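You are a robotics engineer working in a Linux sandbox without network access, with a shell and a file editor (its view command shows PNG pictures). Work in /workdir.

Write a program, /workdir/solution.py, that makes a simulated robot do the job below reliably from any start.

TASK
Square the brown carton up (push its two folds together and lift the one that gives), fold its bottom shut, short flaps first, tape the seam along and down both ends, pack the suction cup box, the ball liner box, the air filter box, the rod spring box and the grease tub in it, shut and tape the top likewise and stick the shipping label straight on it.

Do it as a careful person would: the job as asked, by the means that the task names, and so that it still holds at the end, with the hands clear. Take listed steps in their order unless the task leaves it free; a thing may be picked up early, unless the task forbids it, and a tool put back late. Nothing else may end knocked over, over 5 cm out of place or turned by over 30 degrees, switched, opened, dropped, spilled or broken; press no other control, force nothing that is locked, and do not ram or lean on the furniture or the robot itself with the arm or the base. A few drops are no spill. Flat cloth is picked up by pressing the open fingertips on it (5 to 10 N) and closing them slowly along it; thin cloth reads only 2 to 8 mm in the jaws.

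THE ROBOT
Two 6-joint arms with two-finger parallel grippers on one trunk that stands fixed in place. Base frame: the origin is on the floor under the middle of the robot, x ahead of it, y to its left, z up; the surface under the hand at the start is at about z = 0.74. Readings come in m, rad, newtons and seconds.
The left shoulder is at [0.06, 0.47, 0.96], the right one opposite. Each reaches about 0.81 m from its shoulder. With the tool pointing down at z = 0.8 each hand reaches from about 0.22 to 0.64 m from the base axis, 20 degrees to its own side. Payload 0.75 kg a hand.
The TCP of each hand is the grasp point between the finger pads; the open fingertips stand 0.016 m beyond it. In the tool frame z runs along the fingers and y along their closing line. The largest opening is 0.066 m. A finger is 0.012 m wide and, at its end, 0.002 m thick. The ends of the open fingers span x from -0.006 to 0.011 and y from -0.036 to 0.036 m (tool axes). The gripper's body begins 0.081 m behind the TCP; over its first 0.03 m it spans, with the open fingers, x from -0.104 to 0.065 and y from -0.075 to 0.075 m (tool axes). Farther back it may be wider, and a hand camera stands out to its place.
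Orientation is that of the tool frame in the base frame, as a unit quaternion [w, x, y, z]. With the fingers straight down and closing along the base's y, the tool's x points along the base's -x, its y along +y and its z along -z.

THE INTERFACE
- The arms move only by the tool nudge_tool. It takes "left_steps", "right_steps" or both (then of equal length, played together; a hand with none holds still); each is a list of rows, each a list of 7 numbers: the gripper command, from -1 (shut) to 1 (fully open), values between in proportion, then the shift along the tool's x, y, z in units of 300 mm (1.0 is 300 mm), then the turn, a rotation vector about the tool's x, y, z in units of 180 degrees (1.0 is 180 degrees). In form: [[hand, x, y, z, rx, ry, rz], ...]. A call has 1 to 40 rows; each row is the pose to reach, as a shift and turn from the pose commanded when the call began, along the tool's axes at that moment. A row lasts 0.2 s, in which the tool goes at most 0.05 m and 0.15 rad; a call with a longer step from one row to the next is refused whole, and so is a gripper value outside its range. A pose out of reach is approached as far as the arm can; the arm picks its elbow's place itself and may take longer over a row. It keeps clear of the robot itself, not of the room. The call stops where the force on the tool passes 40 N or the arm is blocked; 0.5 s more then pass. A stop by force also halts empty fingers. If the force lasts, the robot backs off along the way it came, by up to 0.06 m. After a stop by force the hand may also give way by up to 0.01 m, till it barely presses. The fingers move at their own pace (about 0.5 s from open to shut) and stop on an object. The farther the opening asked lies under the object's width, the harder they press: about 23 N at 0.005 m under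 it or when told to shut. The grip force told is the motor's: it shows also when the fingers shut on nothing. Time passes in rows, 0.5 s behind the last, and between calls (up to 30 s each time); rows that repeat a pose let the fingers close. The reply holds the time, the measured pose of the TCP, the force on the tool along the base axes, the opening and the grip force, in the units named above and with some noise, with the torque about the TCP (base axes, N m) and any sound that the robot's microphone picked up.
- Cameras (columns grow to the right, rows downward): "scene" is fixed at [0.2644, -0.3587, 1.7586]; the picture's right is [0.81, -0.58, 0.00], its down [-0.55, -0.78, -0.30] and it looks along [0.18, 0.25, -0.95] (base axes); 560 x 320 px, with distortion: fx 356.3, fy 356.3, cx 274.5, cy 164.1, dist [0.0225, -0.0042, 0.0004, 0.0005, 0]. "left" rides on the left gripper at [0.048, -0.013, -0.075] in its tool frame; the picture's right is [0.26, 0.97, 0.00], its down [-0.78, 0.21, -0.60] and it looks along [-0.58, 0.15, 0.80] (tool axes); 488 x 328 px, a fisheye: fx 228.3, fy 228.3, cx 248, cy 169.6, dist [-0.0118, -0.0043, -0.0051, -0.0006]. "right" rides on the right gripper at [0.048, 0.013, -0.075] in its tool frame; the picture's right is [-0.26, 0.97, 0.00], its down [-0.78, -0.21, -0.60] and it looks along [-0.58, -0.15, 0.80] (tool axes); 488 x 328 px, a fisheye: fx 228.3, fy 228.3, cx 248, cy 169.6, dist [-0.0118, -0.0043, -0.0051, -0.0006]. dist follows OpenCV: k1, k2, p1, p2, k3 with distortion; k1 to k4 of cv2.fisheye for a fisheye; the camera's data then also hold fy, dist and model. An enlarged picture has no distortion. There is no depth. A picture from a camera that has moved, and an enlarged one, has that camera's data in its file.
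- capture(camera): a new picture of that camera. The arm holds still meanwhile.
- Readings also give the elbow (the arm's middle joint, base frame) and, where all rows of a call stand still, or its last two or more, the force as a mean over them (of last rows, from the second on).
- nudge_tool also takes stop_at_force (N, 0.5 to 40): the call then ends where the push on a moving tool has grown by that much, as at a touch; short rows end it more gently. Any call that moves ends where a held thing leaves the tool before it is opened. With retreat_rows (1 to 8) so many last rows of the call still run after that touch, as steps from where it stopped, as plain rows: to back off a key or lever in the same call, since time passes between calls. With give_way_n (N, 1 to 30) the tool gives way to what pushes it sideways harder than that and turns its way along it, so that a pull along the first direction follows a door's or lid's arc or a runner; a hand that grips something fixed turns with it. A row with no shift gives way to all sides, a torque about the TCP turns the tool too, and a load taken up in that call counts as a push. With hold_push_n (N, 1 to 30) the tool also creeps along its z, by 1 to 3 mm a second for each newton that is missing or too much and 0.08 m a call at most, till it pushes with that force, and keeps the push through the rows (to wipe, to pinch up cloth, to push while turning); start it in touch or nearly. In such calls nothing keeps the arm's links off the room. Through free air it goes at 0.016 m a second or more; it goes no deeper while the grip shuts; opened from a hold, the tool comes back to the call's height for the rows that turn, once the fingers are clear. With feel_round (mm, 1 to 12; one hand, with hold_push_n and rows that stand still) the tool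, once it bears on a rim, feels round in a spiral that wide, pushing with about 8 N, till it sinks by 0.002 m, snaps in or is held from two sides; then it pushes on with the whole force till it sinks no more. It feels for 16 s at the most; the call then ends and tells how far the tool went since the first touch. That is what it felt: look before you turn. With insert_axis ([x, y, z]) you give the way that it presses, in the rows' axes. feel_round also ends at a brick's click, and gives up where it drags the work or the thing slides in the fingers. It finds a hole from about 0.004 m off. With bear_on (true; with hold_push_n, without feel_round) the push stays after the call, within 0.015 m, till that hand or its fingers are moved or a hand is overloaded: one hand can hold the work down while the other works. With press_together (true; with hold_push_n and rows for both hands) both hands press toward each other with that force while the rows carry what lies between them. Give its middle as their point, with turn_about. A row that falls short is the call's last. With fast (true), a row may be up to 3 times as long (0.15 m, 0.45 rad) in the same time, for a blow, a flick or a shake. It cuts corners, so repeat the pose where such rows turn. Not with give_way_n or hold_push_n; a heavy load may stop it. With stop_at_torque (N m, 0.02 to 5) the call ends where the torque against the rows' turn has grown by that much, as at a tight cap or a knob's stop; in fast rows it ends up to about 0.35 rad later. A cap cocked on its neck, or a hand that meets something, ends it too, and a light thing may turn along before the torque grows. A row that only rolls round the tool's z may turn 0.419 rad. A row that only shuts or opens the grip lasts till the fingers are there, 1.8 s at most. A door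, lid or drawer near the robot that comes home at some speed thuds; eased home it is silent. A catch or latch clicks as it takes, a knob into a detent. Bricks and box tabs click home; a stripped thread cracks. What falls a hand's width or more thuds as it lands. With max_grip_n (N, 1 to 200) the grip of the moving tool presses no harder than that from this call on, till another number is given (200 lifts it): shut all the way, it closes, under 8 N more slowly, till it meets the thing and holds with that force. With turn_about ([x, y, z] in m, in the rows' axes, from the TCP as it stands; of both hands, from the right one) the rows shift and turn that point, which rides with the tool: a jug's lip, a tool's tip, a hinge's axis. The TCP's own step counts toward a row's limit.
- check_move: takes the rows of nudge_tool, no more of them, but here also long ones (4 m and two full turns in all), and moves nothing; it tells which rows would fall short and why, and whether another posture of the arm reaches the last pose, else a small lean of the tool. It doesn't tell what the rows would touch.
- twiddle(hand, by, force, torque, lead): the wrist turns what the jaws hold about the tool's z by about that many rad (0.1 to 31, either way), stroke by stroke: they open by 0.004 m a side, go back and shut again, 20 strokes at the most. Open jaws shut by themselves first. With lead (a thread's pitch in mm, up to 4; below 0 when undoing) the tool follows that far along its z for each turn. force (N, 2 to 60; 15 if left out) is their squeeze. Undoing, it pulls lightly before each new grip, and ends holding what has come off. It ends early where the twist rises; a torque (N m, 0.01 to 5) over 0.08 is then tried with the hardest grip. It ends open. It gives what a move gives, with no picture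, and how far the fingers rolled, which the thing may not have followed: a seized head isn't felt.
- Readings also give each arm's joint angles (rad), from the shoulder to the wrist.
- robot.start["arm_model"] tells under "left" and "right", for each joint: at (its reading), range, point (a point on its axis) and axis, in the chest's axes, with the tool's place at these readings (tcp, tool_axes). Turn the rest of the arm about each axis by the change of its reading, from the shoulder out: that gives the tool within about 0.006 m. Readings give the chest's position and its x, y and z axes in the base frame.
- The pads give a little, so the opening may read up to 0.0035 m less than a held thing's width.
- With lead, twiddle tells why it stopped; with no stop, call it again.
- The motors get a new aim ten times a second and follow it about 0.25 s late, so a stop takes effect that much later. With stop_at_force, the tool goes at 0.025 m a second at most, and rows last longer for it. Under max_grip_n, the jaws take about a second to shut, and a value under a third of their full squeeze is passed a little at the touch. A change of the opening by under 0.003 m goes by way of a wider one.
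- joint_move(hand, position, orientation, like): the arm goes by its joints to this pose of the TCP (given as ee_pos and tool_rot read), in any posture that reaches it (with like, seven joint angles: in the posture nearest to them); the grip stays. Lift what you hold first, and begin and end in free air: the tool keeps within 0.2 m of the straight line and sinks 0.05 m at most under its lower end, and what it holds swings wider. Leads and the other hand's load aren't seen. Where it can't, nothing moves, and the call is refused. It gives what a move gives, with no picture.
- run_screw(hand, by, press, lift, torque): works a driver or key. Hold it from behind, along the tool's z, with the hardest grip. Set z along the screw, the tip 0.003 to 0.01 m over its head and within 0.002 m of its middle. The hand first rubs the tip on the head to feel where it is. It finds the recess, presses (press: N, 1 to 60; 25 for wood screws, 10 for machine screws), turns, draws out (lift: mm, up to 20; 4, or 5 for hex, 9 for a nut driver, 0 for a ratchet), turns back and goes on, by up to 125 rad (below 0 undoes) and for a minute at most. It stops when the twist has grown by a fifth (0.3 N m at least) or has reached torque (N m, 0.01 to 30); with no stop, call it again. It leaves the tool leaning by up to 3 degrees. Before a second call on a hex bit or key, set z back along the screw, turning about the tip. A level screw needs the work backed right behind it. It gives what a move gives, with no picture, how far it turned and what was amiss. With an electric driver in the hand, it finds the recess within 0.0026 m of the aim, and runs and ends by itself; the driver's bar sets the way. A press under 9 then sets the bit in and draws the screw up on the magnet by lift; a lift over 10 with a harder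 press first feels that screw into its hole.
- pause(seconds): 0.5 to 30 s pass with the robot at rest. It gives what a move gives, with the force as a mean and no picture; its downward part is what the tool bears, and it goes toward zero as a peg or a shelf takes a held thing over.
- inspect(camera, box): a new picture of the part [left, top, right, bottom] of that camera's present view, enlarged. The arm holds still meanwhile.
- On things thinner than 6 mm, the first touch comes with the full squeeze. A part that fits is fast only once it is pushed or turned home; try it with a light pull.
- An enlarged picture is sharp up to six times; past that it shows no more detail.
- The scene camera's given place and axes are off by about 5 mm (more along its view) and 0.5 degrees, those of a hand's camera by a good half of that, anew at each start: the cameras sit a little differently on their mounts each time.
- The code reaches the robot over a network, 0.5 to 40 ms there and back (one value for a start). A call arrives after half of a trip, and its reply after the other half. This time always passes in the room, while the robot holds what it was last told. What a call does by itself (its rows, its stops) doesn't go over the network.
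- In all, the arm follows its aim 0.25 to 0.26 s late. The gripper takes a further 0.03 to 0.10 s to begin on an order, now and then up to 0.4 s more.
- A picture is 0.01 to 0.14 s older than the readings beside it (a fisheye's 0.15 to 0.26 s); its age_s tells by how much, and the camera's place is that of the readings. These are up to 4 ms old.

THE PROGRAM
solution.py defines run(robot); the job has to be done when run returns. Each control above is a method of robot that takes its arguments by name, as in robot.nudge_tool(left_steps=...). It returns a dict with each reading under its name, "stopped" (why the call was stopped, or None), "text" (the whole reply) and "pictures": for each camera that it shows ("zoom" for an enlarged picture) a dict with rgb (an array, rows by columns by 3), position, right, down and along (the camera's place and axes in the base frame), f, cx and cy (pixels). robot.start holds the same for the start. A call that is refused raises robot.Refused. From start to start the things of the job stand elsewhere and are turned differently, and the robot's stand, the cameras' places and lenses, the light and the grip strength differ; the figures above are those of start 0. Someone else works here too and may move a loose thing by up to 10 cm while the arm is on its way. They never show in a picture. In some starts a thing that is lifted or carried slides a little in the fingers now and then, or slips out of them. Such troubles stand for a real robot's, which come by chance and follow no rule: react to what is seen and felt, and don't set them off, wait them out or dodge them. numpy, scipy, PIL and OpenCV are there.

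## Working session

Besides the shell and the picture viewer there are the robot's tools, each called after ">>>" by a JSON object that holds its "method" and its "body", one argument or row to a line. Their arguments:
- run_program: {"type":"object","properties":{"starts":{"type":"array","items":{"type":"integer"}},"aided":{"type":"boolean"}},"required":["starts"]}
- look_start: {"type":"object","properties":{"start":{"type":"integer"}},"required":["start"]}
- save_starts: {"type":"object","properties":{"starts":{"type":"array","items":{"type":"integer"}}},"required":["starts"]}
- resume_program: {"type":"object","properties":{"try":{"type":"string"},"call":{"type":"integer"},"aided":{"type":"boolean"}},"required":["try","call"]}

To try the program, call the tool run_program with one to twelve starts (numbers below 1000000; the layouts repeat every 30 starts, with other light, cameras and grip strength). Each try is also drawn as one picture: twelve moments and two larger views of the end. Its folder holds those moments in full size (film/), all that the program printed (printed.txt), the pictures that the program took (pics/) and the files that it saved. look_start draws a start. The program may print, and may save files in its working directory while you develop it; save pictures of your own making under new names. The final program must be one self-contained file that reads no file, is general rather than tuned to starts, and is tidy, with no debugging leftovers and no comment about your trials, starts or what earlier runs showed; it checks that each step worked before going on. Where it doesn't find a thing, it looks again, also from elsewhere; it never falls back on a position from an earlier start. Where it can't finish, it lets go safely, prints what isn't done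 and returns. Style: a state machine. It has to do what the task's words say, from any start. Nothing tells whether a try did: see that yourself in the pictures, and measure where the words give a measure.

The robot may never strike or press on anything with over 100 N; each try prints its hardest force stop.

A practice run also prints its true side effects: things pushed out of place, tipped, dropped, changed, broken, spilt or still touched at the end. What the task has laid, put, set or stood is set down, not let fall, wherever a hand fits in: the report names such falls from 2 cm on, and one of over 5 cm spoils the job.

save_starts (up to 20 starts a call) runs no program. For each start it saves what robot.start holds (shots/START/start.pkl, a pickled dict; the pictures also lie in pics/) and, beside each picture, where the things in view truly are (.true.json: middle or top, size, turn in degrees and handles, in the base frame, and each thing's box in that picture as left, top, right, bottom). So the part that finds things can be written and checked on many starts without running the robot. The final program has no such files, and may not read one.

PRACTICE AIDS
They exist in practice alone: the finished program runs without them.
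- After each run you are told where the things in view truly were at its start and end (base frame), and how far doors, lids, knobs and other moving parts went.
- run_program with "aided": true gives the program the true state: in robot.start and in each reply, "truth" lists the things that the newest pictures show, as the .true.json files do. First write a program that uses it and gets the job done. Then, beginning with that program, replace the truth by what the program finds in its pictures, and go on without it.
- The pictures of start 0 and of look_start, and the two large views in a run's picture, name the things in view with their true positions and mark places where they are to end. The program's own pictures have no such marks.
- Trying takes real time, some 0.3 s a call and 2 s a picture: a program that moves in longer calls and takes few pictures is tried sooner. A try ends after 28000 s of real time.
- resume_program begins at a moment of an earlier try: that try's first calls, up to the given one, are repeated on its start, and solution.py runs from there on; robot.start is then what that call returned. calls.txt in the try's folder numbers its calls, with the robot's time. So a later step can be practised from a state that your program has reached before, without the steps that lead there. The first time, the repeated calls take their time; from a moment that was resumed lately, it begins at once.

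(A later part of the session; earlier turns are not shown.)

```bash
cd /workdir && wc -l f/*.py && cat dev/b.sh dev/x2.py && cat f/z_dev.py
```

```text
   141 f/a_geometry.py
   320 f/b_arms.py
   124 f/c_things.py
   436 f/d_vision.py
   406 f/e_moves.py
   421 f/f_bench.py
   573 f/g_job.py
   163 f/z_dev.py
  2584 total
#!/bin/bash
# build the development solution.py from f/ plus the given files
cd /workdir; cat f/[a-y]_*.py f/z_dev.py "$@" > solution.py; python3 -m py_compile solution.py && echo built
Dev.TRIES = 3
LIMIT = 2150


# ---------------------------------------------------------------- development only
import pickle, os, sys, glob, builtins, time, base64, zlib, traceback
np.set_printoptions(precision=3, suppress=True, linewidth=200)
CK = None
STOP = None
LIMIT = 2400
class Rec:
    def __init__(s, robot):
        s._r = robot; s.start = robot.start; s.Refused = robot.Refused; s.n = 0; s.last = robot.start; s.truth = {}; s.now = {}; s.said = {}
        s.f = open('log.pkl', 'wb'); pickle.dump(('start', {}, robot.start), s.f); s.f.flush()
    def changes(s):
        out = []
        c, yaw, _ = true_carton(s.now); w = s.now.get('brown carton'); items = {}
        if c is not None: items['C'] = (V(*c, yaw), V(.002, .002, .003, 1.5))
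        elif w: items['W'] = (V(*w['centre'], w['yaw'], w['tilt']), V(.002, .002, .003, 1.5, 3))
        for n, t in s.now.items():
            if n.startswith('brown carton ') and 'now' in t:
                k = n.split()[2][0] + n.split()[3][0]
                if k not in ('rw', 'bw'): items[k] = (V(t['now']), 2)
            elif not n.startswith('brown') and 'centre' in t and 'tilt' in t:
                items[n.split()[-2 if 'gun' not in n else -1][:4].upper()] = (V(*t['centre'], t['yaw'] * ('tub' not in n), t['tilt']), V(.004, .004, .004, 5, 5))
        for k, (v, tol) in items.items():
            if k not in s.said or len(s.said[k]) != len(v) or (np.abs(v - s.said[k]) > tol).any():
                s.said[k] = v; out.append(k + (f'{v[0]:.0f}' if len(v) == 1 else mm(v[:3]) + '/'.join(f'{a:.0f}' for a in v[3:])))
        return '>> ' + ' '.join(sorted(out)) if out else ''
    def __getattr__(s, name):
        def call(**k):
            r = getattr(s._r, name)(**k)
            s.n += 1
            if 'clock' in r: s.last = r
            if name in ('inspect', 'capture'): s.truth = {t['name']: t for t in r.get('truth') or []}
            s.now = {t['name']: t for t in r.get('truth') or []}
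            keep = dict(r)
            if name not in ('inspect', 'capture'): keep.pop('pictures', None)
            pickle.dump((name, k, keep), s.f); s.f.flush()
            return r
        return call
def quiet(limit=2100):
    import threading
    sys.stdout = open('out.txt', 'w', buffering=1)
    def bark(): print('WATCHDOG'); os._exit(1)
    t = threading.Timer(limit, bark); t.daemon = True; t.start()
def enc(x):
    if isinstance(x, tuple) and hasattr(x, '_fields'): return ('@', type(x).__name__, [enc(v) for v in x])
    if isinstance(x, Counter): return x
    if isinstance(x, dict): return ('@', 'dict', [(enc(k), enc(v)) for k, v in x.items()])
    if isinstance(x, (list, tuple)): return type(x)(enc(v) for v in x)
    return x
def dec(x):
    if isinstance(x, tuple) and len(x) == 3 and isinstance(x[0], str) and x[0] == '@':
        if x[1] == 'dict': return {dec(k): dec(v) for k, v in x[2]}
        if x[1] == 'Good': return [g for g in GOODS if g.name == x[2][0]][0]
        return globals()[x[1]](*[dec(v) for v in x[2]])
    if isinstance(x, (list, tuple)): return type(x)(dec(v) for v in x)
    return x
def mm(v): return '(' + ' '.join(f'{1000 * a:.0f}' for a in v) + ')'
def true_carton(T):
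    th = {n[13:]: t for n, t in T.items() if n.startswith('brown carton ')}
    flaps = ' '.join(f"{n.split()[0][0]}{n.split()[1][0]}{t['now']:.0f}" for n, t in th.items() if 'now' in t)
    c = yaw = None
    if 'inside' in th: c, yaw = V(*th['inside']['top']), th['inside']['yaw'] % 180
    for end in ('top', 'bottom'):
        for a, b, d in (('front', 'back', 90), ('left', 'right', 0)):
            if c is None and f'{a} {end} flap' in th and f'{b} {end} flap' in th:
                p, q = V(*th[f'{a} {end} flap']['pivot']), V(*th[f'{b} {end} flap']['pivot'])
                c, yaw = (p + q) / 2, (bearing(th[f'{a} {end} flap']['axis']) + 90 - d) % 180
    return c, yaw, flaps
class DevArms(Arms):
    def note(s, what, hands, n):
        print(f'  {s.robot.n} {what}', ' | '.join(f'{h[0].upper()} {mm(s[h].tip)} lag{mm(s[h].lag)} F{mm(s[h].force / 1000)} w{s[h].width * 1000:.0f}' for h in hands), *s.heard[n:], s.robot.changes())
    def move(s, speed=0.12, turn=0.6, hold=0, **ways):
        n = len(s.heard)
        try: super().move(speed, turn, hold, **ways)
        finally: s.note('m', ways, n)
    def call(s, hands, control, **k):
        try: super().call(hands, control, **k)
        except Trouble as t: print('  STOP', str(t)[:110]); raise
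    def swing(s, hand, posture, step=1.5):
        n = len(s.heard)
        if step < 1.5: print('  DECLINED', step, s[hand].aim, posture)
        try: super().swing(hand, posture, step)
        finally: s.note('s', [hand], n)
class Dev(Job):
    def __init__(s, robot, ck):
        if not ck:
            globals()['Arms'], old = DevArms, Arms
            super().__init__(robot); globals()['Arms'] = old
            s.first = {k: robot.start[k] for k in robot.start if k not in ('pictures', 'truth', 'text')}
            s.first['pictures'] = {'scene': dict(robot.start['pictures']['scene'], rgb=robot.start['pictures']['scene']['rgb'] * 0)}
            return
        now, robot.start = robot.start, ck['first']
        super().__init__.__func__ and None
        s.arms = DevArms(robot); robot.start = now; robot.n = ck['n']
        s.__dict__.update(dec(ck['job'])); s.first = ck['first']
        s.view = Picture(s.first['pictures']['scene'], *s.camera); s.shots = []
        for h in HANDS: s.arms[h].__dict__.update(dec(ck[h]))
        for k, v in getattr(Dev, 'DEFAULTS', {}).items(): s.__dict__.setdefault(k, v)
    def save(s, state):
        ck = dict(first=s.first, n=s.arms.robot.n, state=state, job=enc({k: v for k, v in s.__dict__.items() if k not in ('arms', 'view', 'shots', 'first')}),
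                  **{h: enc({k: v for k, v in s.arms[h].__dict__.items() if k != 'kin'}) for h in HANDS})
        open(f'ck_{s.arms.robot.n}.bin', 'wb').write(zlib.compress(pickle.dumps(ck)))
    def seek(s, name, *a, **k):
        t0 = time.process_time(); n0 = s.arms.robot.n
        f = super().seek(name, *a, **k); T = s.arms.robot.truth; say = ''
        if name == 'carton':
            c, yaw, flaps = true_carton(T)
            say = f'{mm(f[:2])} yaw {f.yaw:.0f} skew {f.skew:.0f} flaps {np.round(f[4:8])}' + (f' ERR {mm(f.centre[:2] - c[:2])} {wrap(f.yaw - yaw, 180):.1f}' if c is not None else '') + ' true ' + flaps
        elif name in ('flat carton', 'opened carton'):
            c, yaw, flaps = true_carton(T); w = T.get('brown carton'); say = f'{mm(f[:2])} yaw {f.yaw:.1f} angle {f.angle:.0f}'
            if w: say += f" ERR {mm((f.fold + f.along * (CARD / 2 + HALF_LENGTH) - w['centre'])[:2])} {wrap(f.yaw - w['yaw'], 180):.1f}"
            elif c is not None: say += f' ERR~ {wrap(f.yaw - yaw, 180):.1f}'
            say += ' true ' + flaps
        elif name == 'tape gun':
            t = T.get('red tape gun'); roll = f[0] + f[1] @ ROLL; say = f'{mm(roll)} yaw {bearing(f[1][:, 0]):.1f}'
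            if t: say += f" ERR {mm((roll - t['centre'] - rotz(t['yaw']) @ V(0.0345, 0.0077, 0))[:2])} {wrap(bearing(f[1][:, 0]) - t['yaw'], 180):.1f} tilt {t['tilt']}"
        else:
            t = T.get('shipping label' if name == 'label' else name); say = f'{mm(f.centre)} yaw {bearing(f.axes[:, 0]):.0f}'
            if t: say += f" ERR {mm(f.centre - t['centre'])} {wrap(bearing(f.axes[:, 0]) - t['yaw'], 90):.0f} tilt {t['tilt']}"
        print(f'  {s.arms.robot.n} SEE {name} {say} q {QUAL[-1] if QUAL else 0:.2f} cpu {time.process_time() - t0:.1f}'); QUAL.clear()
        return f
    def find_goods(s):
        super().find_goods(); T = s.arms.robot.truth
        print(f'  {s.arms.robot.n} SEE goods', ' '.join(f"{g.tint}{mm(b.centre[:2])}" + (f"E{mm((b.centre - T[g.name]['centre'])[:2])}" if g.name in T else '') for g, b in s.goods.items()))
    def learn(s, *a):
        m = super().learn(*a)
        print(f'  LEARN {m * 1000:.2f} cam', np.degrees(rvec(s.camera[0])).round(2), mm(s.camera[1]), *[np.degrees(s.arms[h].offsets).round(1) for h in HANDS]); return m
    def correction(s, name, place, shift):
        print(f'  {s.arms.robot.n} HAND', name, shift is not None and mm(shift[:2])); return super().correction(name, place, shift)
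    def put_gun_back(s):
        print('  ROLL', ''.join(w[0] for w in s.arms.heard)); s.arms.heard.clear(); super().put_gun_back()
    def taping_way(s, *a):
        w = super().taping_way(*a); print('  WAY', w); return w
    def shift(s, good, hand, grasp, goal):
        print('  SHIFT', good.name, hand, grasp, mm(goal.centre)); super().shift(good, hand, grasp, goal)
    def measure_seat(s):
        super().measure_seat(); print('  SEAT', s.seat, s.arms.robot.truth.get('red tape gun'))
QUAL = []
def tape_contrast(v): print('  TAPE', (100 * v).round().astype(int)); return v
_refine = refine
def refine(*a, **k):
    r = _refine(*a, **k); QUAL.append(float(r[1])); QUAL.sort(); return r
def staged(name, f):
    def g(s):
        r = s.arms.robot
        print(f'== {r.n} {name} t={r.last.get("clock", 0):.0f} cpu={time.process_time():.0f}'); s.save(name)
        if STOP and STOP(s, name): return 'done'
        return f(s)
    return g
def run(robot):
    cv2.setNumThreads(1); quiet(LIMIT)
    for nm in [n for n, f in vars(Job).items() if n in STATES]: setattr(Dev, nm, staged(nm, getattr(Dev, nm)))
    ck = CK and pickle.loads(zlib.decompress(base64.b64decode(CK)))
    try:
        job = Dev(Rec(robot), ck)
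        job.run(*([START or ck['state']] if ck else []))
        print(f'== {job.arms.robot.n} end t={job.arms.robot.last.get("clock", 0):.0f} cpu={time.process_time():.0f}')
        job.arms.robot.inspect(camera='scene', box=[0, 0, *job.view.size.astype(int).tolist()])
        print('TRUE', true_carton(job.arms.robot.truth))
    except Exception: traceback.print_exc(file=sys.stdout)
START = None
STATES = 'survey show_fingers touch_table make_room slide_flat square_up stand_up fold_short fold_left fold_right hold_flaps take_gun tape check_tape bring_round lay_on_side set_upright spread pack gather take_label lay_label press_label'.split()
```

```bash
cd /workdir && grep -n "def " f/g_job.py && sed -n 1,330p f/g_job.py
```

```text
13:    def __init__(self, robot):
21:    def run(self, state='survey'):
40:    def let_go(self, hands):
68:    def standing_place(self):
71:    def closing_place(self, face):
76:    def packing_place(self):
81:    def survey(self):
90:    def show_fingers(self):
106:    def touch_table(self):
121:    def make_room(self):
133:        def merit(good, box):
152:    def shift_one(self, goods, taken, merit):
162:    def place_to_open(self, later):
168:        def slab(tube, margin):
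171:        def sweep(goal):
175:        def rim(tube):
208:    def slide_flat(self):
215:    def strength(self, flat):
218:    def square_up(self):
249:    def stand_up(self):
262:    def align(self, goal):
275:    def fold_short(self):
286:    def fold(self, side, stages):
293:    def fold_left(self):
312:    def fold_right(self):
319:    def hold_flaps(self):
330:    def taping_way(self, carton, seat):
336:    def gun_draw(self, place):
338:        def reach(draw):
343:    def take_gun(self):
371:    def check_gun(self):
376:    def measure_seat(self):
399:    def tape(self):
418:    def check_tape(self):
437:    def put_gun_back(self):
448:    def bring_round(self):
456:    def lay_on_side(self):
463:    def set_upright(self):
469:    def spread(self):
479:    def pack(self):
481:        def ways(good, box):
484:        def relays(good, box):
511:    def gather(self):
521:    def take_label(self):
525:        def room(grip):
543:    def lay_label(self):
555:    def press_label(self):
571:def run(robot):


# ---------------------------------------------------------------- the job, as a state machine

class Job(Bench):
    """Each state looks at what it works on, does its part, checks it and names the next state."""

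    TRIES = 4
    AFTER_TROUBLE = {'slide_flat': 'make_room', 'square_up': 'make_room', 'fold_right': 'fold_left', 'hold_flaps': 'fold_left',
                     'tape': 'fold_left', 'check_tape': 'fold_left'}
    LEFT_HOLDS_ON = 'take_gun', 'lay_label'

    def __init__(self, robot):
        super().__init__(robot)
        self.shots, self.flat_goal, self.push_wanted = [], None, 18.0
        self.face, self.packed = 'bottom', []       # the carton's face that is up, and the goods that are in it
        self.seat, self.gun_place = None, None      # how the gun sits in the hand, and where it has to go back to
        self.label_grip = None
        self.failures, self.flaws = Counter(), []

    def run(self, state='survey'):
        for _ in range(150):
            try:
                state = getattr(self, state)()
            except Trouble as trouble:
                print(f'{state}: {trouble}')
                stage = state, self.face, len(self.packed)
                self.failures[stage] += 1
                going_on = self.failures[stage] < self.TRIES
                self.let_go(['right'] if going_on and state in self.LEFT_HOLDS_ON else HANDS)
                if not going_on:
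                    break
                state = self.AFTER_TROUBLE.get(state, state)
            if state == 'done':
                break
        if state != 'done':
            self.flaws.append(f'the job stopped at "{state}", at the carton\'s {self.face} with {len(self.packed)} goods packed')
        print(f'Not done: {"; ".join(self.flaws)}.' if self.flaws else 'The carton is packed, taped and labelled.')

    def let_go(self, hands):
        """Put back what is held, free the hands and take them out of the way."""
        for hand in hands:
            arm = self.arms[hand]
            for _ in range(2):
                try:
                    if hand == 'right' and self.seat and arm.width > 0.015:
                        self.arms.move(0.06, right=raised(arm.goal, 0.04))
                        self.put_gun_back()
                    if self.in_hand and self.in_hand[0] == hand:
                        self.arms.move(0.08, **{hand: raised(arm.goal, max(0.0, 0.985 - arm.goal[0][2]))})
                        self.set_down(*self.in_hand)
                    arm.load, self.seat = [], None if hand == 'right' else self.seat
                    if arm.goal[0][2] < 1.02:
                        self.arms.grip(hand, min(OPEN, max(arm.opening, arm.width + 0.012)), 3)
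                        p, R = arm.goal
                        back = p - 0.04 * R[:, 2] + 0.01 * UP
                        self.arms.move(0.06, **{hand: [(back, R), (back + 0.05 * UP, R)]})
                except Trouble as trouble:
                    print(f'letting go: {trouble}')
                try:
                    self.go(hand, self.parks(hand)[0])
                    break
                except Trouble as trouble:
                    print(f'letting go: {trouble}')

    # ---- where the carton is worked on

    def standing_place(self):
        return Carton(max(0.41, self.near + 0.11), -0.115, 102, 0, 0, 0, 0, 0, Carton.ON_FLAPS)

    def closing_place(self, face):
        if face == 'top':
            return self.packing_place()._replace(x=0.43, y=-0.14, yaw=144)
        return self.standing_place()._replace(x=max(0.385, self.near + 0.08), y=-0.15, yaw=145)

    def packing_place(self):
        return Carton(max(0.41, self.near + 0.1), -0.155, 128, 0, 0, 0, 0, 0, Carton.ON_BOTTOM)

    # ---- states

    def survey(self):
        self.near, self.left, self.room = fit_room(self.look(outline_of([WORK_AREA]), 1, allowed=0))
        self.find_goods()
        self.find_label()
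        self.find_gun()
        self.find_flat()
        self.extra = [block((0.25, 0.7), (-0.5, 0.3), (TABLE, 0.77))]
        return 'show_fingers'

    def show_fingers(self):
        self.shots = []
        for hand in HANDS:
            arm = self.arms[hand]
            for posture in self.showing_postures(hand):
                self.go(hand, posture)
                self.arms.grip(hand, OPEN, 1)
                self.shots.append((hand, arm.angles, arm.width, self.shown(self.enlarged(arm.tip[None], 0.075), masked=False)))
            self.go(hand, self.parks(hand)[0])
        for reach in (0.028, 0.012):
            self.learn(self.shots, [], reach)
        if self.learn(self.shots, [], 0.003) > 0.002:
            raise Trouble('the fingertips do not show where the joints put them')
        self.extra = []
        return 'touch_table'

    def touch_table(self):
        self.find_goods()
        self.find_flat()
        touches = []
        for hand in HANDS:
            for key in self.touching_keys(hand):
                self.perform([stroke(0.12, **{hand: [raised(key, 0.1), raised(key, 0.03)]})], **{hand: 1})
                self.touch(hand, key)
                touches.append((hand, self.arms[hand].angles))
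                self.arms.move(**{hand: raised(key, 0.1)})
            self.go(hand, self.parks(hand)[0])
        self.learn(self.shots, touches, 0.002)
        self.shots = []
        return 'make_room'

    def make_room(self):
        """Choose where to open the carton, and move the goods that would be in the way or out of reach later on."""
        self.find_goods()
        self.find_gun()
        self.find_flat()
        packing = self.packing_place()._replace(left=SPREAD_REST, right=SPREAD_REST)
        later = [Box(place.centre + UP * TABLE, rotz(place.yaw), V(HALF_LENGTH + 0.02, half, 0.05))
                 for place, half in ((self.standing_place(), HALF_WIDTH + 0.02), (self.closing_place('bottom'), HALF_WIDTH + 0.035),
                                     (packing, HALF_WIDTH + 0.075))]
        self.flat_goal, swept = self.place_to_open(later)
        taken = swept + later

        def merit(good, box):
            """How well a good could be taken from a place when its turn comes, or None."""
            feeder = [part._replace(half=part.half + 0.003) for part in placed([FEEDER], *self.label[:2]) + [self.label]]
            carton = [part._replace(half=part.half + 0.006) for part in packing.bulk()]
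            solids = Solids(self.room + feeder + carton + [self.goods[other] for other in GOODS[GOODS.index(good) + 1:]])
            ways = self.grasps('right', good, box, solids, packing_grasps(good)) or \
                self.grasps('left', good, box, solids, relay_grasps(good))[1:]
            return ways[0][0] if ways else None

        for _ in range(2 * len(GOODS)):
            blocking = [good for good in GOODS if Solids(taken).gap(good_shape(good, self.goods[good])) < 0]
            amiss = blocking + [good for good in GOODS if good not in blocking and merit(good, self.goods[good]) is None]
            if not amiss or not self.shift_one(amiss, taken, merit):
                break
            self.find_goods()
        if blocking:
            raise Trouble(f'there is no way to move the {blocking[0].name}')
        return 'slide_flat'

    def shift_one(self, goods, taken, merit):
        """Move one of these goods, or else a neighbour that hems one in, or else slide one; whether there was a way."""
        around = [self.goods[good]._replace(half=V(0.07, 0.07, 0.05)) for good in goods]
        neighbours = [good for good, box in self.goods.items() if good not in goods and Solids(around).gap(corners(box)) < 0]
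        for good in goods + neighbours:
            if way := self.plan_shift(good, HANDS, taken + around * (good in neighbours), merit):
                self.shift(good, *way)
                return True
        return any(map(self.free_up, goods))

    def place_to_open(self, later):
        """The place for the flat carton that needs the least moving of it and of the goods, and the room that it sweeps."""
        flat, gun = self.tube, Solids(placed(GUN_BOXES, *self.gun))
        fixed = Solids(self.room[2:] + placed([FEEDER], *self.label[:2]) + placed(GUN_BOXES, *self.gun))
        shapes = [shape for good, box in self.goods.items() if Solids(later).gap(shape := good_shape(good, box)) > 0]

        def slab(tube, margin):
            return Box(tube.middle, rotz(tube.yaw), FLAT_HALF + V(margin, margin, 0.03))

        def sweep(goal):
            way = [slab(mix(flat, goal, share), 0.008) for share in (0.5, 1)] if goal != flat else []
            return way + [Box(goal.fold - goal.along * 0.027, rotz(goal.yaw), V(0.048, 0.066, 0.05))]

        def rim(tube):
            return skin(slab(tube, 0)._replace(half=FLAT_HALF * FLAT), 0.04) + UP * 0.004

        options = []
        for (dx, dy), turn in itertools.product(grid(0.12, 0.015), range(-45, 46, 5)):
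            yaw = flat.yaw + turn
            goal = Tube(*(flat.middle + V(dx, dy, 0) - heading(yaw) * norm((flat.middle - flat.fold) * FLAT))[:2].tolist(), yaw, flat.angle)
            if math.hypot(dx, dy) < 0.001 and not turn:
                options.append((-0.4, flat))
            elif -105 < yaw < -60 and min(goal.x, (goal.fold + goal.along * 0.4)[0]) > self.near + 0.07:
                options.append((10 * math.hypot(dx, dy) + abs(turn) / 40, goal))
        found, room = [], min(0.006, fixed.gap(rim(flat)))
        for cost, goal in sorted(options):
            if found and cost > min(found)[0]:
                break
            margin = 0.004 if goal == flat or self.flat_goal else 0.012
            if self.strength(goal) < self.push_wanted + 100 * margin or gun.gap(hand_points(*beside_folds(goal, 0)[1][:3])) < margin or \
                    min(fixed.gap(rim(mix(flat, goal, share))) for share in (0.5, 1)) < room - 1e-6:
                continue
            solids = Solids(sweep(goal))
            cost += sum(solids.gap(shape) < 0 for shape in shapes)
            if found and cost > min(found)[0]:
                continue
            tube = opened(goal)
            works = [[together(0, [beside_folds(goal, 0)])] + raising_walls(goal), standing(tube, self.standing_place())]
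            works += [dragging(flat, goal, self.arms.shoulders)] if goal != flat else []
            if all(map(self.reaches, works)):
                found.append((cost, goal))
        if not found:
            self.push_wanted -= 2
            raise Trouble('there is no place to open the carton')
        return min(found)[1], sweep(min(found)[1])

    def slide_flat(self):
        if self.flat_goal == self.tube:
            return 'square_up'
        self.perform(dragging(self.tube, self.flat_goal, self.arms.shoulders), left=0, right=0)
        self.tube = self.flat_goal
        return 'make_room'

    def strength(self, flat):
        return min(self.arms[hand].strength(key[0], flat.along) for hand, key in zip(HANDS, beside_folds(flat, 0)))

    def square_up(self):
        flat, arms = self.tube, self.arms
        start = [together(0.12, [beside_folds(flat, 0.1), beside_folds(flat, 0.03)])]
        self.approach(start + [together(0, [squeezing(flat, (0, 0), 0, 0)])] + raising_walls(flat), left=0, right=0)
        self.play(start)
        floors = []
        for hand, key in zip(HANDS, beside_folds(flat, 0)):
            self.touch(hand, key)
            floors.append(arms[hand].tip[2] - TABLE)
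            arms.move(0.03, **{hand: raised(key, floors[-1] + 0.001)})
        if max(map(abs, floors)) > 0.006:
            raise Trouble('a finger came down on the carton')
        self.play([stroke(0.02, left=fold_key(flat, 'left', -0.016, floors[0] - 0.002, press=5)),
                   together(0.02, [squeezing(flat, floors, 8, 0)], 2)])
        strength = min(self.strength(flat), 32)
        for push in np.linspace(15, strength, math.ceil((strength - 15) / 4.5) + 1):
            self.push_wanted = max(self.push_wanted, min(push + 4, 29))
            self.play([together(0.03, [squeezing(flat, floors, 9, 0.03), squeezing(flat, floors, push, 0.03)], 2)])
            span = norm(arms.left.tip - arms.right.tip)
            self.play([together(0.025, [squeezing(flat, floors, push, 0.065)], 2)])
            if norm(arms.left.tip - arms.right.tip) < span - 0.025:
                raise Trouble('the fold has slipped off the fingers')
            if norm(arms.left.tip - arms.right.tip) < span - 0.004:
                break
        else:
            self.play([together(0.03, [squeezing(flat, floors, 7, 0.065), squeezing(flat, floors, 7, 0.004), beside_folds(flat, 0.005)])])
            raise Trouble('the fold did not give')
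        self.play(raising_walls(flat, floors))
        self.tube = opened(flat)
        return 'stand_up'

    def stand_up(self):
        try:
            self.find_tube()
        except Trouble:
            self.find_flat()
            return 'make_room'
        goal = self.standing_place()
        strokes = standing(self.tube, goal)
        self.approach(strokes, left=0, right=0)
        self.play(strokes)
        self.tube, self.carton = None, goal
        return 'fold_short'

    def align(self, goal):
        """Slide the standing carton to a place."""
        for allowed in (0.008, 0.014, 0.022):
            if norm(self.carton.centre - goal.centre) < allowed and abs(self.carton.yaw - goal.yaw) < 300 * allowed:
                return
            goal = self.carton._replace(x=goal.x, y=goal.y, yaw=goal.yaw)
            strokes = pulling(self.carton, goal)
            self.approach(strokes, right=1)
            self.play(strokes[:2])
            self.carton = goal
            self.play(strokes[2:])
            self.find_carton()

    def fold_short(self):
        self.find_carton()
        if not self.reaches(folding_short(self.carton)):
            self.align(self.standing_place())
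        self.perform(folding_short(self.carton), left=0, right=0)
        self.carton = self.carton._replace(near=SHORT_REST, far=SHORT_REST, skew=self.carton.skew / 3)
        self.find_carton(near=(0, 76), far=(0, 76))
        if min(self.carton.near, self.carton.far) < 45:
            raise Trouble('a short flap did not stay folded')
        return 'fold_left'

    def fold(self, side, stages):
        """Play the stages of folding a long flap, and keep track of where it would spring back to."""
        for strokes, rest in zip(stages, (-90, 8, 35)):
            self.carton = self.carton._replace(**{side: max(getattr(self.carton, side), rest)})
            self.play(strokes)
        self.carton = self.carton._replace(near=90, far=90, **{side: 90})

    def fold_left(self):
        """The right hand ends up on the left flap; flaps that have been shut before only need pressing down."""
        shut = [side for side in ('left', 'right') if getattr(self.carton, side) >= SHUT_REST]
        self.carton = self.carton._replace(**dict.fromkeys(shut, SHUT_REST))
        self.find_carton()
        if 'right' in shut:
            self.perform(pressing(self.carton, 0, 0.018, OPEN), right=1)
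            self.carton = self.carton._replace(left=90, right=90)
            return 'hold_flaps'
        self.align(self.closing_place(self.face))
        if shut:
            self.perform(pressing(self.carton, 0.032, 0.012, 0), right=1)
            self.carton = self.carton._replace(left=90)
        else:
            stages = folding_left(self.carton)
            self.approach(sum(stages, []) + folding_right(self.carton, self.arms.right.goal)[0], right=1, left=-1)
            self.fold('left', stages)
        return 'fold_right'

    def fold_right(self):
        self.find_carton(free=[])
        stages = folding_right(self.carton, self.arms.right.goal)
        self.approach(sum(stages, []), left=-1)
        self.fold('right', stages)
        return 'hold_flaps'

    def hold_flaps(self):
        """The left hand takes the flaps over; both hands first slide the carton back if it has strayed too far for the gun."""
        self.find_carton(free=['left'])
        carton, goal = self.carton, self.closing_place(self.face)
        self.perform(self.first_in_reach((straddling(carton, lean) for lean in (35, 45, 55)), 1), left=1)
        if not self.taping_way(carton, DROOPED._replace(droop=54)):
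            self.carton = carton._replace(x=goal.x, y=goal.y, yaw=goal.yaw)
            self.play(carrying([self.arms[hand].goal for hand in HANDS], carton, self.carton))
        self.arms.move(0.1, right=[raised(self.arms.right.goal, 0.058), flap_press(self.carton, -0.1, 0.1, OPEN)])
        return 'take_gun'

    def taping_way(self, carton, seat):
```

```bash
cd /workdir && printf 'LIMIT = 2200\n' > dev/x2.py && dev/b.sh dev/x2.py && cp -r f f_078
```

```text
built
```

>>> {"method": "run_program", "body": {
  "starts": [48,52,55,57,73,70,77,35,36,37,38,45],
  "aided": true
}}

```text
start 48: the program ran to its end; ended at 1287 s after 766 calls; force stops 0; side effects: none; picture: runs/078_start48/film.png
truly, at the start (base frame, m): suction cup box middle [0.331, 0.119, 0.76], turned -119.0 degrees; brown carton inside top [0.423, -0.113, 0.823], turned -88.0 degrees; ball liner box middle [0.482, 0.217, 0.755], turned 37.0 degrees; air filter box middle [0.539, 0.122, 0.76], turned -66.0 degrees; rod spring box middle [0.444, 0.125, 0.754], turned 83.0 degrees; grease tub middle [0.388, 0.22, 0.759], turned -143.0 degrees; shipping label middle [0.662, 0.149, 0.815], turned -67.0 degrees; brown carton left bottom flap middle [0.379, -0.08, 0.748], turned to 0.0 degrees (shut 90.0, open 0.0); brown carton front bottom flap middle [0.377, -0.115, 0.742], turned to 0.0 degrees (shut 90.0, open 0.0); brown carton left wall middle [0.467, -0.077, 0.748], turned to 2.0 degrees (shut 90.0, open 0.0); brown carton back bottom flap middle [0.383, -0.275, 0.751], turned to 0.0 degrees (shut 90.0, open 0.0); brown carton left top flap middle [0.554, -0.073, 0.748], turned to 0.0 degrees (shut 90.0, open 0.0); brown carton back wall middle [0.474,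 -0.271, 0.751], turned to 178.0 degrees (shut 90.0, open 0.0); brown carton front top flap middle [0.559, -0.108, 0.742], turned to 0.0 degrees (shut 90.0, open 0.0); brown carton back top flap middle [0.566, -0.268, 0.751], turned to 0.0 degrees (shut 90.0, open 0.0); folded teal t-shirt middle [0.436, 0.41, 0.791], turned -90.0 degrees
truly, at the end (base frame, m): brown carton middle [0.48, -0.071, 0.792], turned -34.0 degrees; shipping label middle [0.466, -0.115, 0.845], turned -122.0 degrees; folded teal t-shirt middle [0.436, 0.41, 0.791], turned -90.0 degrees; folded teal t-shirt middle [0.437, 0.405, 0.771], turned -89.0 degrees; brown carton back top flap middle [0.416, -0.177, 0.843], turned to 89.8 degrees (shut 90.0, open 0.0); brown carton back wall middle [0.394, -0.211, 0.792], turned to 92.4 degrees (shut 90.0, open 0.0); red tape gun middle [0.534, -0.499, 0.769], turned 19.0 degrees; brown carton right top flap middle [0.499, -0.185, 0.839], turned to 90.0 degrees (shut 90.0, open 0.0); brown carton right wall middle [0.534, -0.206, 0.792], turned to 87.6 degrees (shut 90.0, open 0.0); brown carton left top flap middle [0.374, -0.097, 0.839], turned to 90.0 degrees (shut 90.0, open 0.0); brown carton front top flap middle [0.457, -0.105, 0.843], turned to 90.3 degrees (shut 90.0, open 0.0)
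truly, parts that move: brown carton left bottom flap turns from 90 (shut) to 0 (open) degrees: 0 at the start, 0 to 126.6 on the way, 89.7 at the end; brown carton front bottom flap turns from 90 (shut) to 0 (open) degrees: 0 at the start, -0.8 to 90.3 on the way, 90 at the end; brown carton left wall turns from 90 (shut) to 0 (open) degrees: 2 at the start, 2 to 135 on the way, 87.6 at the end; brown carton back bottom flap turns from 90 (shut) to 0 (open) degrees: 0 at the start, 0 to 90.3 on the way, 90 at the end; brown carton left top flap turns from 90 (shut) to 0 (open) degrees: 0 at the start, 0 to 126.4 on the way, 90 at the end; brown carton back wall turns from 90 (shut) to 0 (open) degrees: 178 at the start, 45 to 178 on the way, 92.4 at the end; brown carton front top flap turns from 90 (shut) to 0 (open) degrees: 0 at the start, -116.6 to 90.3 on the way, 90.3 at the end; brown carton back top flap turns from 90 (shut) to 0 (open) degrees: 0 at the start, -131.5 to 90.3 on the way, 89.8 at the end

start 52: the program ran to its end; ended at 246 s after 191 calls; force stops 0; side effects: none; picture: runs/078_start52/film.png
truly, at the start (base frame, m): brown carton middle [0.405, -0.131, 0.742], turned -74.0 degrees; suction cup box middle [0.342, 0.083, 0.76], turned -70.0 degrees; brown carton inside top [0.362, -0.143, 0.823], turned -74.0 degrees; ball liner box middle [0.347, 0.177, 0.755], turned 167.0 degrees; air filter box middle [0.451, 0.206, 0.76], turned 121.0 degrees; rod spring box middle [0.585, -0.018, 0.754], turned 87.0 degrees; grease tub middle [0.461, 0.1, 0.759], turned 34.0 degrees; shipping label middle [0.624, 0.109, 0.815], turned -81.0 degrees; brown carton left bottom flap middle [0.311, -0.121, 0.748], turned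 to 0.0 degrees (shut 90.0, open 0.0); brown carton front bottom flap middle [0.317, -0.156, 0.742], turned to 0.0 degrees (shut 90.0, open 0.0); brown carton left wall middle [0.395, -0.097, 0.748], turned to 2.0 degrees (shut 90.0, open 0.0); brown carton left top flap middle [0.479, -0.073, 0.748], turned to 0.0 degrees (shut 90.0, open 0.0); brown carton back bottom flap middle [0.362, -0.31, 0.751], turned to 0.0 degrees (shut 90.0, open 0.0); brown carton front top flap middle [0.493, -0.105, 0.742], turned to 0.0 degrees (shut 90.0, open 0.0); brown carton back wall middle [0.45, -0.284, 0.751], turned to 178.0 degrees (shut 90.0, open 0.0); folded teal t-shirt middle [0.436, 0.41, 0.791], turned -90.0 degrees
truly, at the end (base frame, m): brown carton middle [0.405, -0.131, 0.742], turned -74.0 degrees; suction cup box middle [0.575, 0.274, 0.76], turned -91.0 degrees; brown carton inside top [0.362, -0.143, 0.823], turned -74.0 degrees; ball liner box middle [0.347, 0.177, 0.755], turned 167.0 degrees; air filter box middle [0.451, 0.206, 0.76], turned 121.0 degrees; rod spring box middle [0.575, -0.043, 0.76], turned -86.0 degrees; grease tub middle [0.461, 0.1, 0.759], turned 34.0 degrees; shipping label middle [0.624, 0.109, 0.815], turned -81.0 degrees; folded teal t-shirt middle [0.436, 0.41, 0.791], turned -90.0 degrees; folded teal t-shirt middle [0.437, 0.405, 0.771], turned -89.0 degrees; folded teal t-shirt middle [0.435, 0.412, 0.75], turned -91.0 degrees; brown carton back bottom flap middle [0.362, -0.31, 0.751], turned to 0.0 degrees (shut 90.0, open 0.0); red tape gun middle [0.503, -0.468, 0.769], turned 27.0 degrees; brown carton back wall middle [0.45, -0.284, 0.751], turned to 178.0 degrees (shut 90.0, open 0.0); brown carton back top flap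 middle [0.537, -0.259, 0.751], turned to 0.0 degrees (shut 90.0, open 0.0)
truly, parts that move: brown carton left bottom flap turns from 90 (shut) to 0 (open) degrees: 0 at the start, 0 to 0 on the way, 0 at the end; brown carton front bottom flap turns from 90 (shut) to 0 (open) degrees: 0 at the start, 0 to 0 on the way, 0 at the end; brown carton left wall turns from 90 (shut) to 0 (open) degrees: 2 at the start, 2 to 2 on the way, 2 at the end; brown carton left top flap turns from 90 (shut) to 0 (open) degrees: 0 at the start, 0 to 0 on the way, 0 at the end; brown carton back bottom flap turns from 90 (shut) to 0 (open) degrees: 0 at the start, 0 to 0 on the way, 0 at the end; brown carton front top flap turns from 90 (shut) to 0 (open) degrees: 0 at the start, 0 to 0 on the way, 0 at the end; brown carton back wall turns from 90 (shut) to 0 (open) degrees: 178 at the start, 178 to 178 on the way, 178 at the end; brown carton back top flap turns from 90 (shut) to 0 (open) degrees: 0 at the start, 0 to 0 on the way, 0 at the end

start 55: the program ran to its end; ended at 1224 s after 760 calls; force stops 0; side effects: none; picture: runs/078_start55/film.png
truly, at the start (base frame, m): brown carton middle [0.46, -0.145, 0.742], turned -90.0 degrees; suction cup box middle [0.42, 0.119, 0.76], turned -165.0 degrees; brown carton inside top [0.415, -0.145, 0.823], turned -90.0 degrees; ball liner box middle [0.522, 0.117, 0.755], turned -140.0 degrees; air filter box middle [0.349, 0.008, 0.76], turned -51.0 degrees; rod spring box middle [0.31, 0.157, 0.754], turned -117.0 degrees; grease tub middle [0.556, 0.006, 0.759], turned 157.0 degrees; shipping label middle [0.64, 0.09, 0.815], turned -90.0 degrees; brown carton back bottom flap middle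 [0.369, -0.305, 0.751], turned to 0.0 degrees (shut 90.0, open 0.0); brown carton back wall middle [0.46, -0.305, 0.751], turned to 178.0 degrees (shut 90.0, open 0.0); brown carton front bottom flap middle [0.369, -0.145, 0.742], turned to 0.0 degrees (shut 90.0, open 0.0); brown carton left bottom flap middle [0.373, -0.11, 0.748], turned to 0.0 degrees (shut 90.0, open 0.0); brown carton left wall middle [0.46, -0.11, 0.748], turned to 2.0 degrees (shut 90.0, open 0.0); brown carton back top flap middle [0.551, -0.305, 0.751], turned to 0.0 degrees (shut 90.0, open 0.0); brown carton front top flap middle [0.551, -0.145, 0.742], turned to 0.0 degrees (shut 90.0, open 0.0); folded teal t-shirt middle [0.436, 0.36, 0.791], turned -90.0 degrees
truly, at the end (base frame, m): brown carton middle [0.478, -0.066, 0.792], turned -32.0 degrees; shipping label middle [0.64, 0.09, 0.815], turned -90.0 degrees; folded teal t-shirt middle [0.436, 0.36, 0.791], turned -90.0 degrees; folded teal t-shirt middle [0.437, 0.355, 0.771], turned -89.0 degrees; folded teal t-shirt middle [0.435, 0.362, 0.75], turned -91.0 degrees; red tape gun middle [0.494, -0.526, 0.769], turned 12.0 degrees; brown carton back top flap middle [0.416, -0.172, 0.844], turned to 89.0 degrees (shut 90.0, open 0.0); brown carton back wall middle [0.394, -0.207, 0.792], turned to 91.5 degrees (shut 90.0, open 0.0); brown carton right top flap middle [0.5, -0.178, 0.839], turned to 89.7 degrees (shut 90.0, open 0.0); brown carton left top flap middle [0.372, -0.095, 0.839], turned to 89.7 degrees (shut 90.0, open 0.0); brown carton right wall middle [0.535, -0.199, 0.792], turned to 88.5 degrees (shut 90.0, open 0.0)
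truly, parts that move: brown carton back bottom flap turns from 90 (shut) to 0 (open) degrees: 0 at the start, -0.1 to 90.3 on the way, 90 at the end; brown carton back wall turns from 90 (shut) to 0 (open) degrees: 178 at the start, 45 to 178 on the way, 91.5 at the end; brown carton front bottom flap turns from 90 (shut) to 0 (open) degrees: 0 at the start, -1.3 to 90.3 on the way, 90 at the end; brown carton left bottom flap turns from 90 (shut) to 0 (open) degrees: 0 at the start, 0 to 126 on the way, 89.7 at the end; brown carton left wall turns from 90 (shut) to 0 (open) degrees: 2 at the start, 2 to 135 on the way, 88.5 at the end; brown carton back top flap turns from 90 (shut) to 0 (open) degrees: 0 at the start, -128.2 to 89.4 on the way, 89 at the end; brown carton front top flap turns from 90 (shut) to 0 (open) degrees: 0 at the start, -113.7 to 90.3 on the way, 89.9 at the end; brown carton left top flap turns from 90 (shut) to 0 (open) degrees: 0 at the start, -0.1 to 126 on the way, 89.7 at the end

start 57: the program ran to its end; ended at 1234 s after 762 calls; force stops 0; side effects: none; picture: runs/078_start57/film.png
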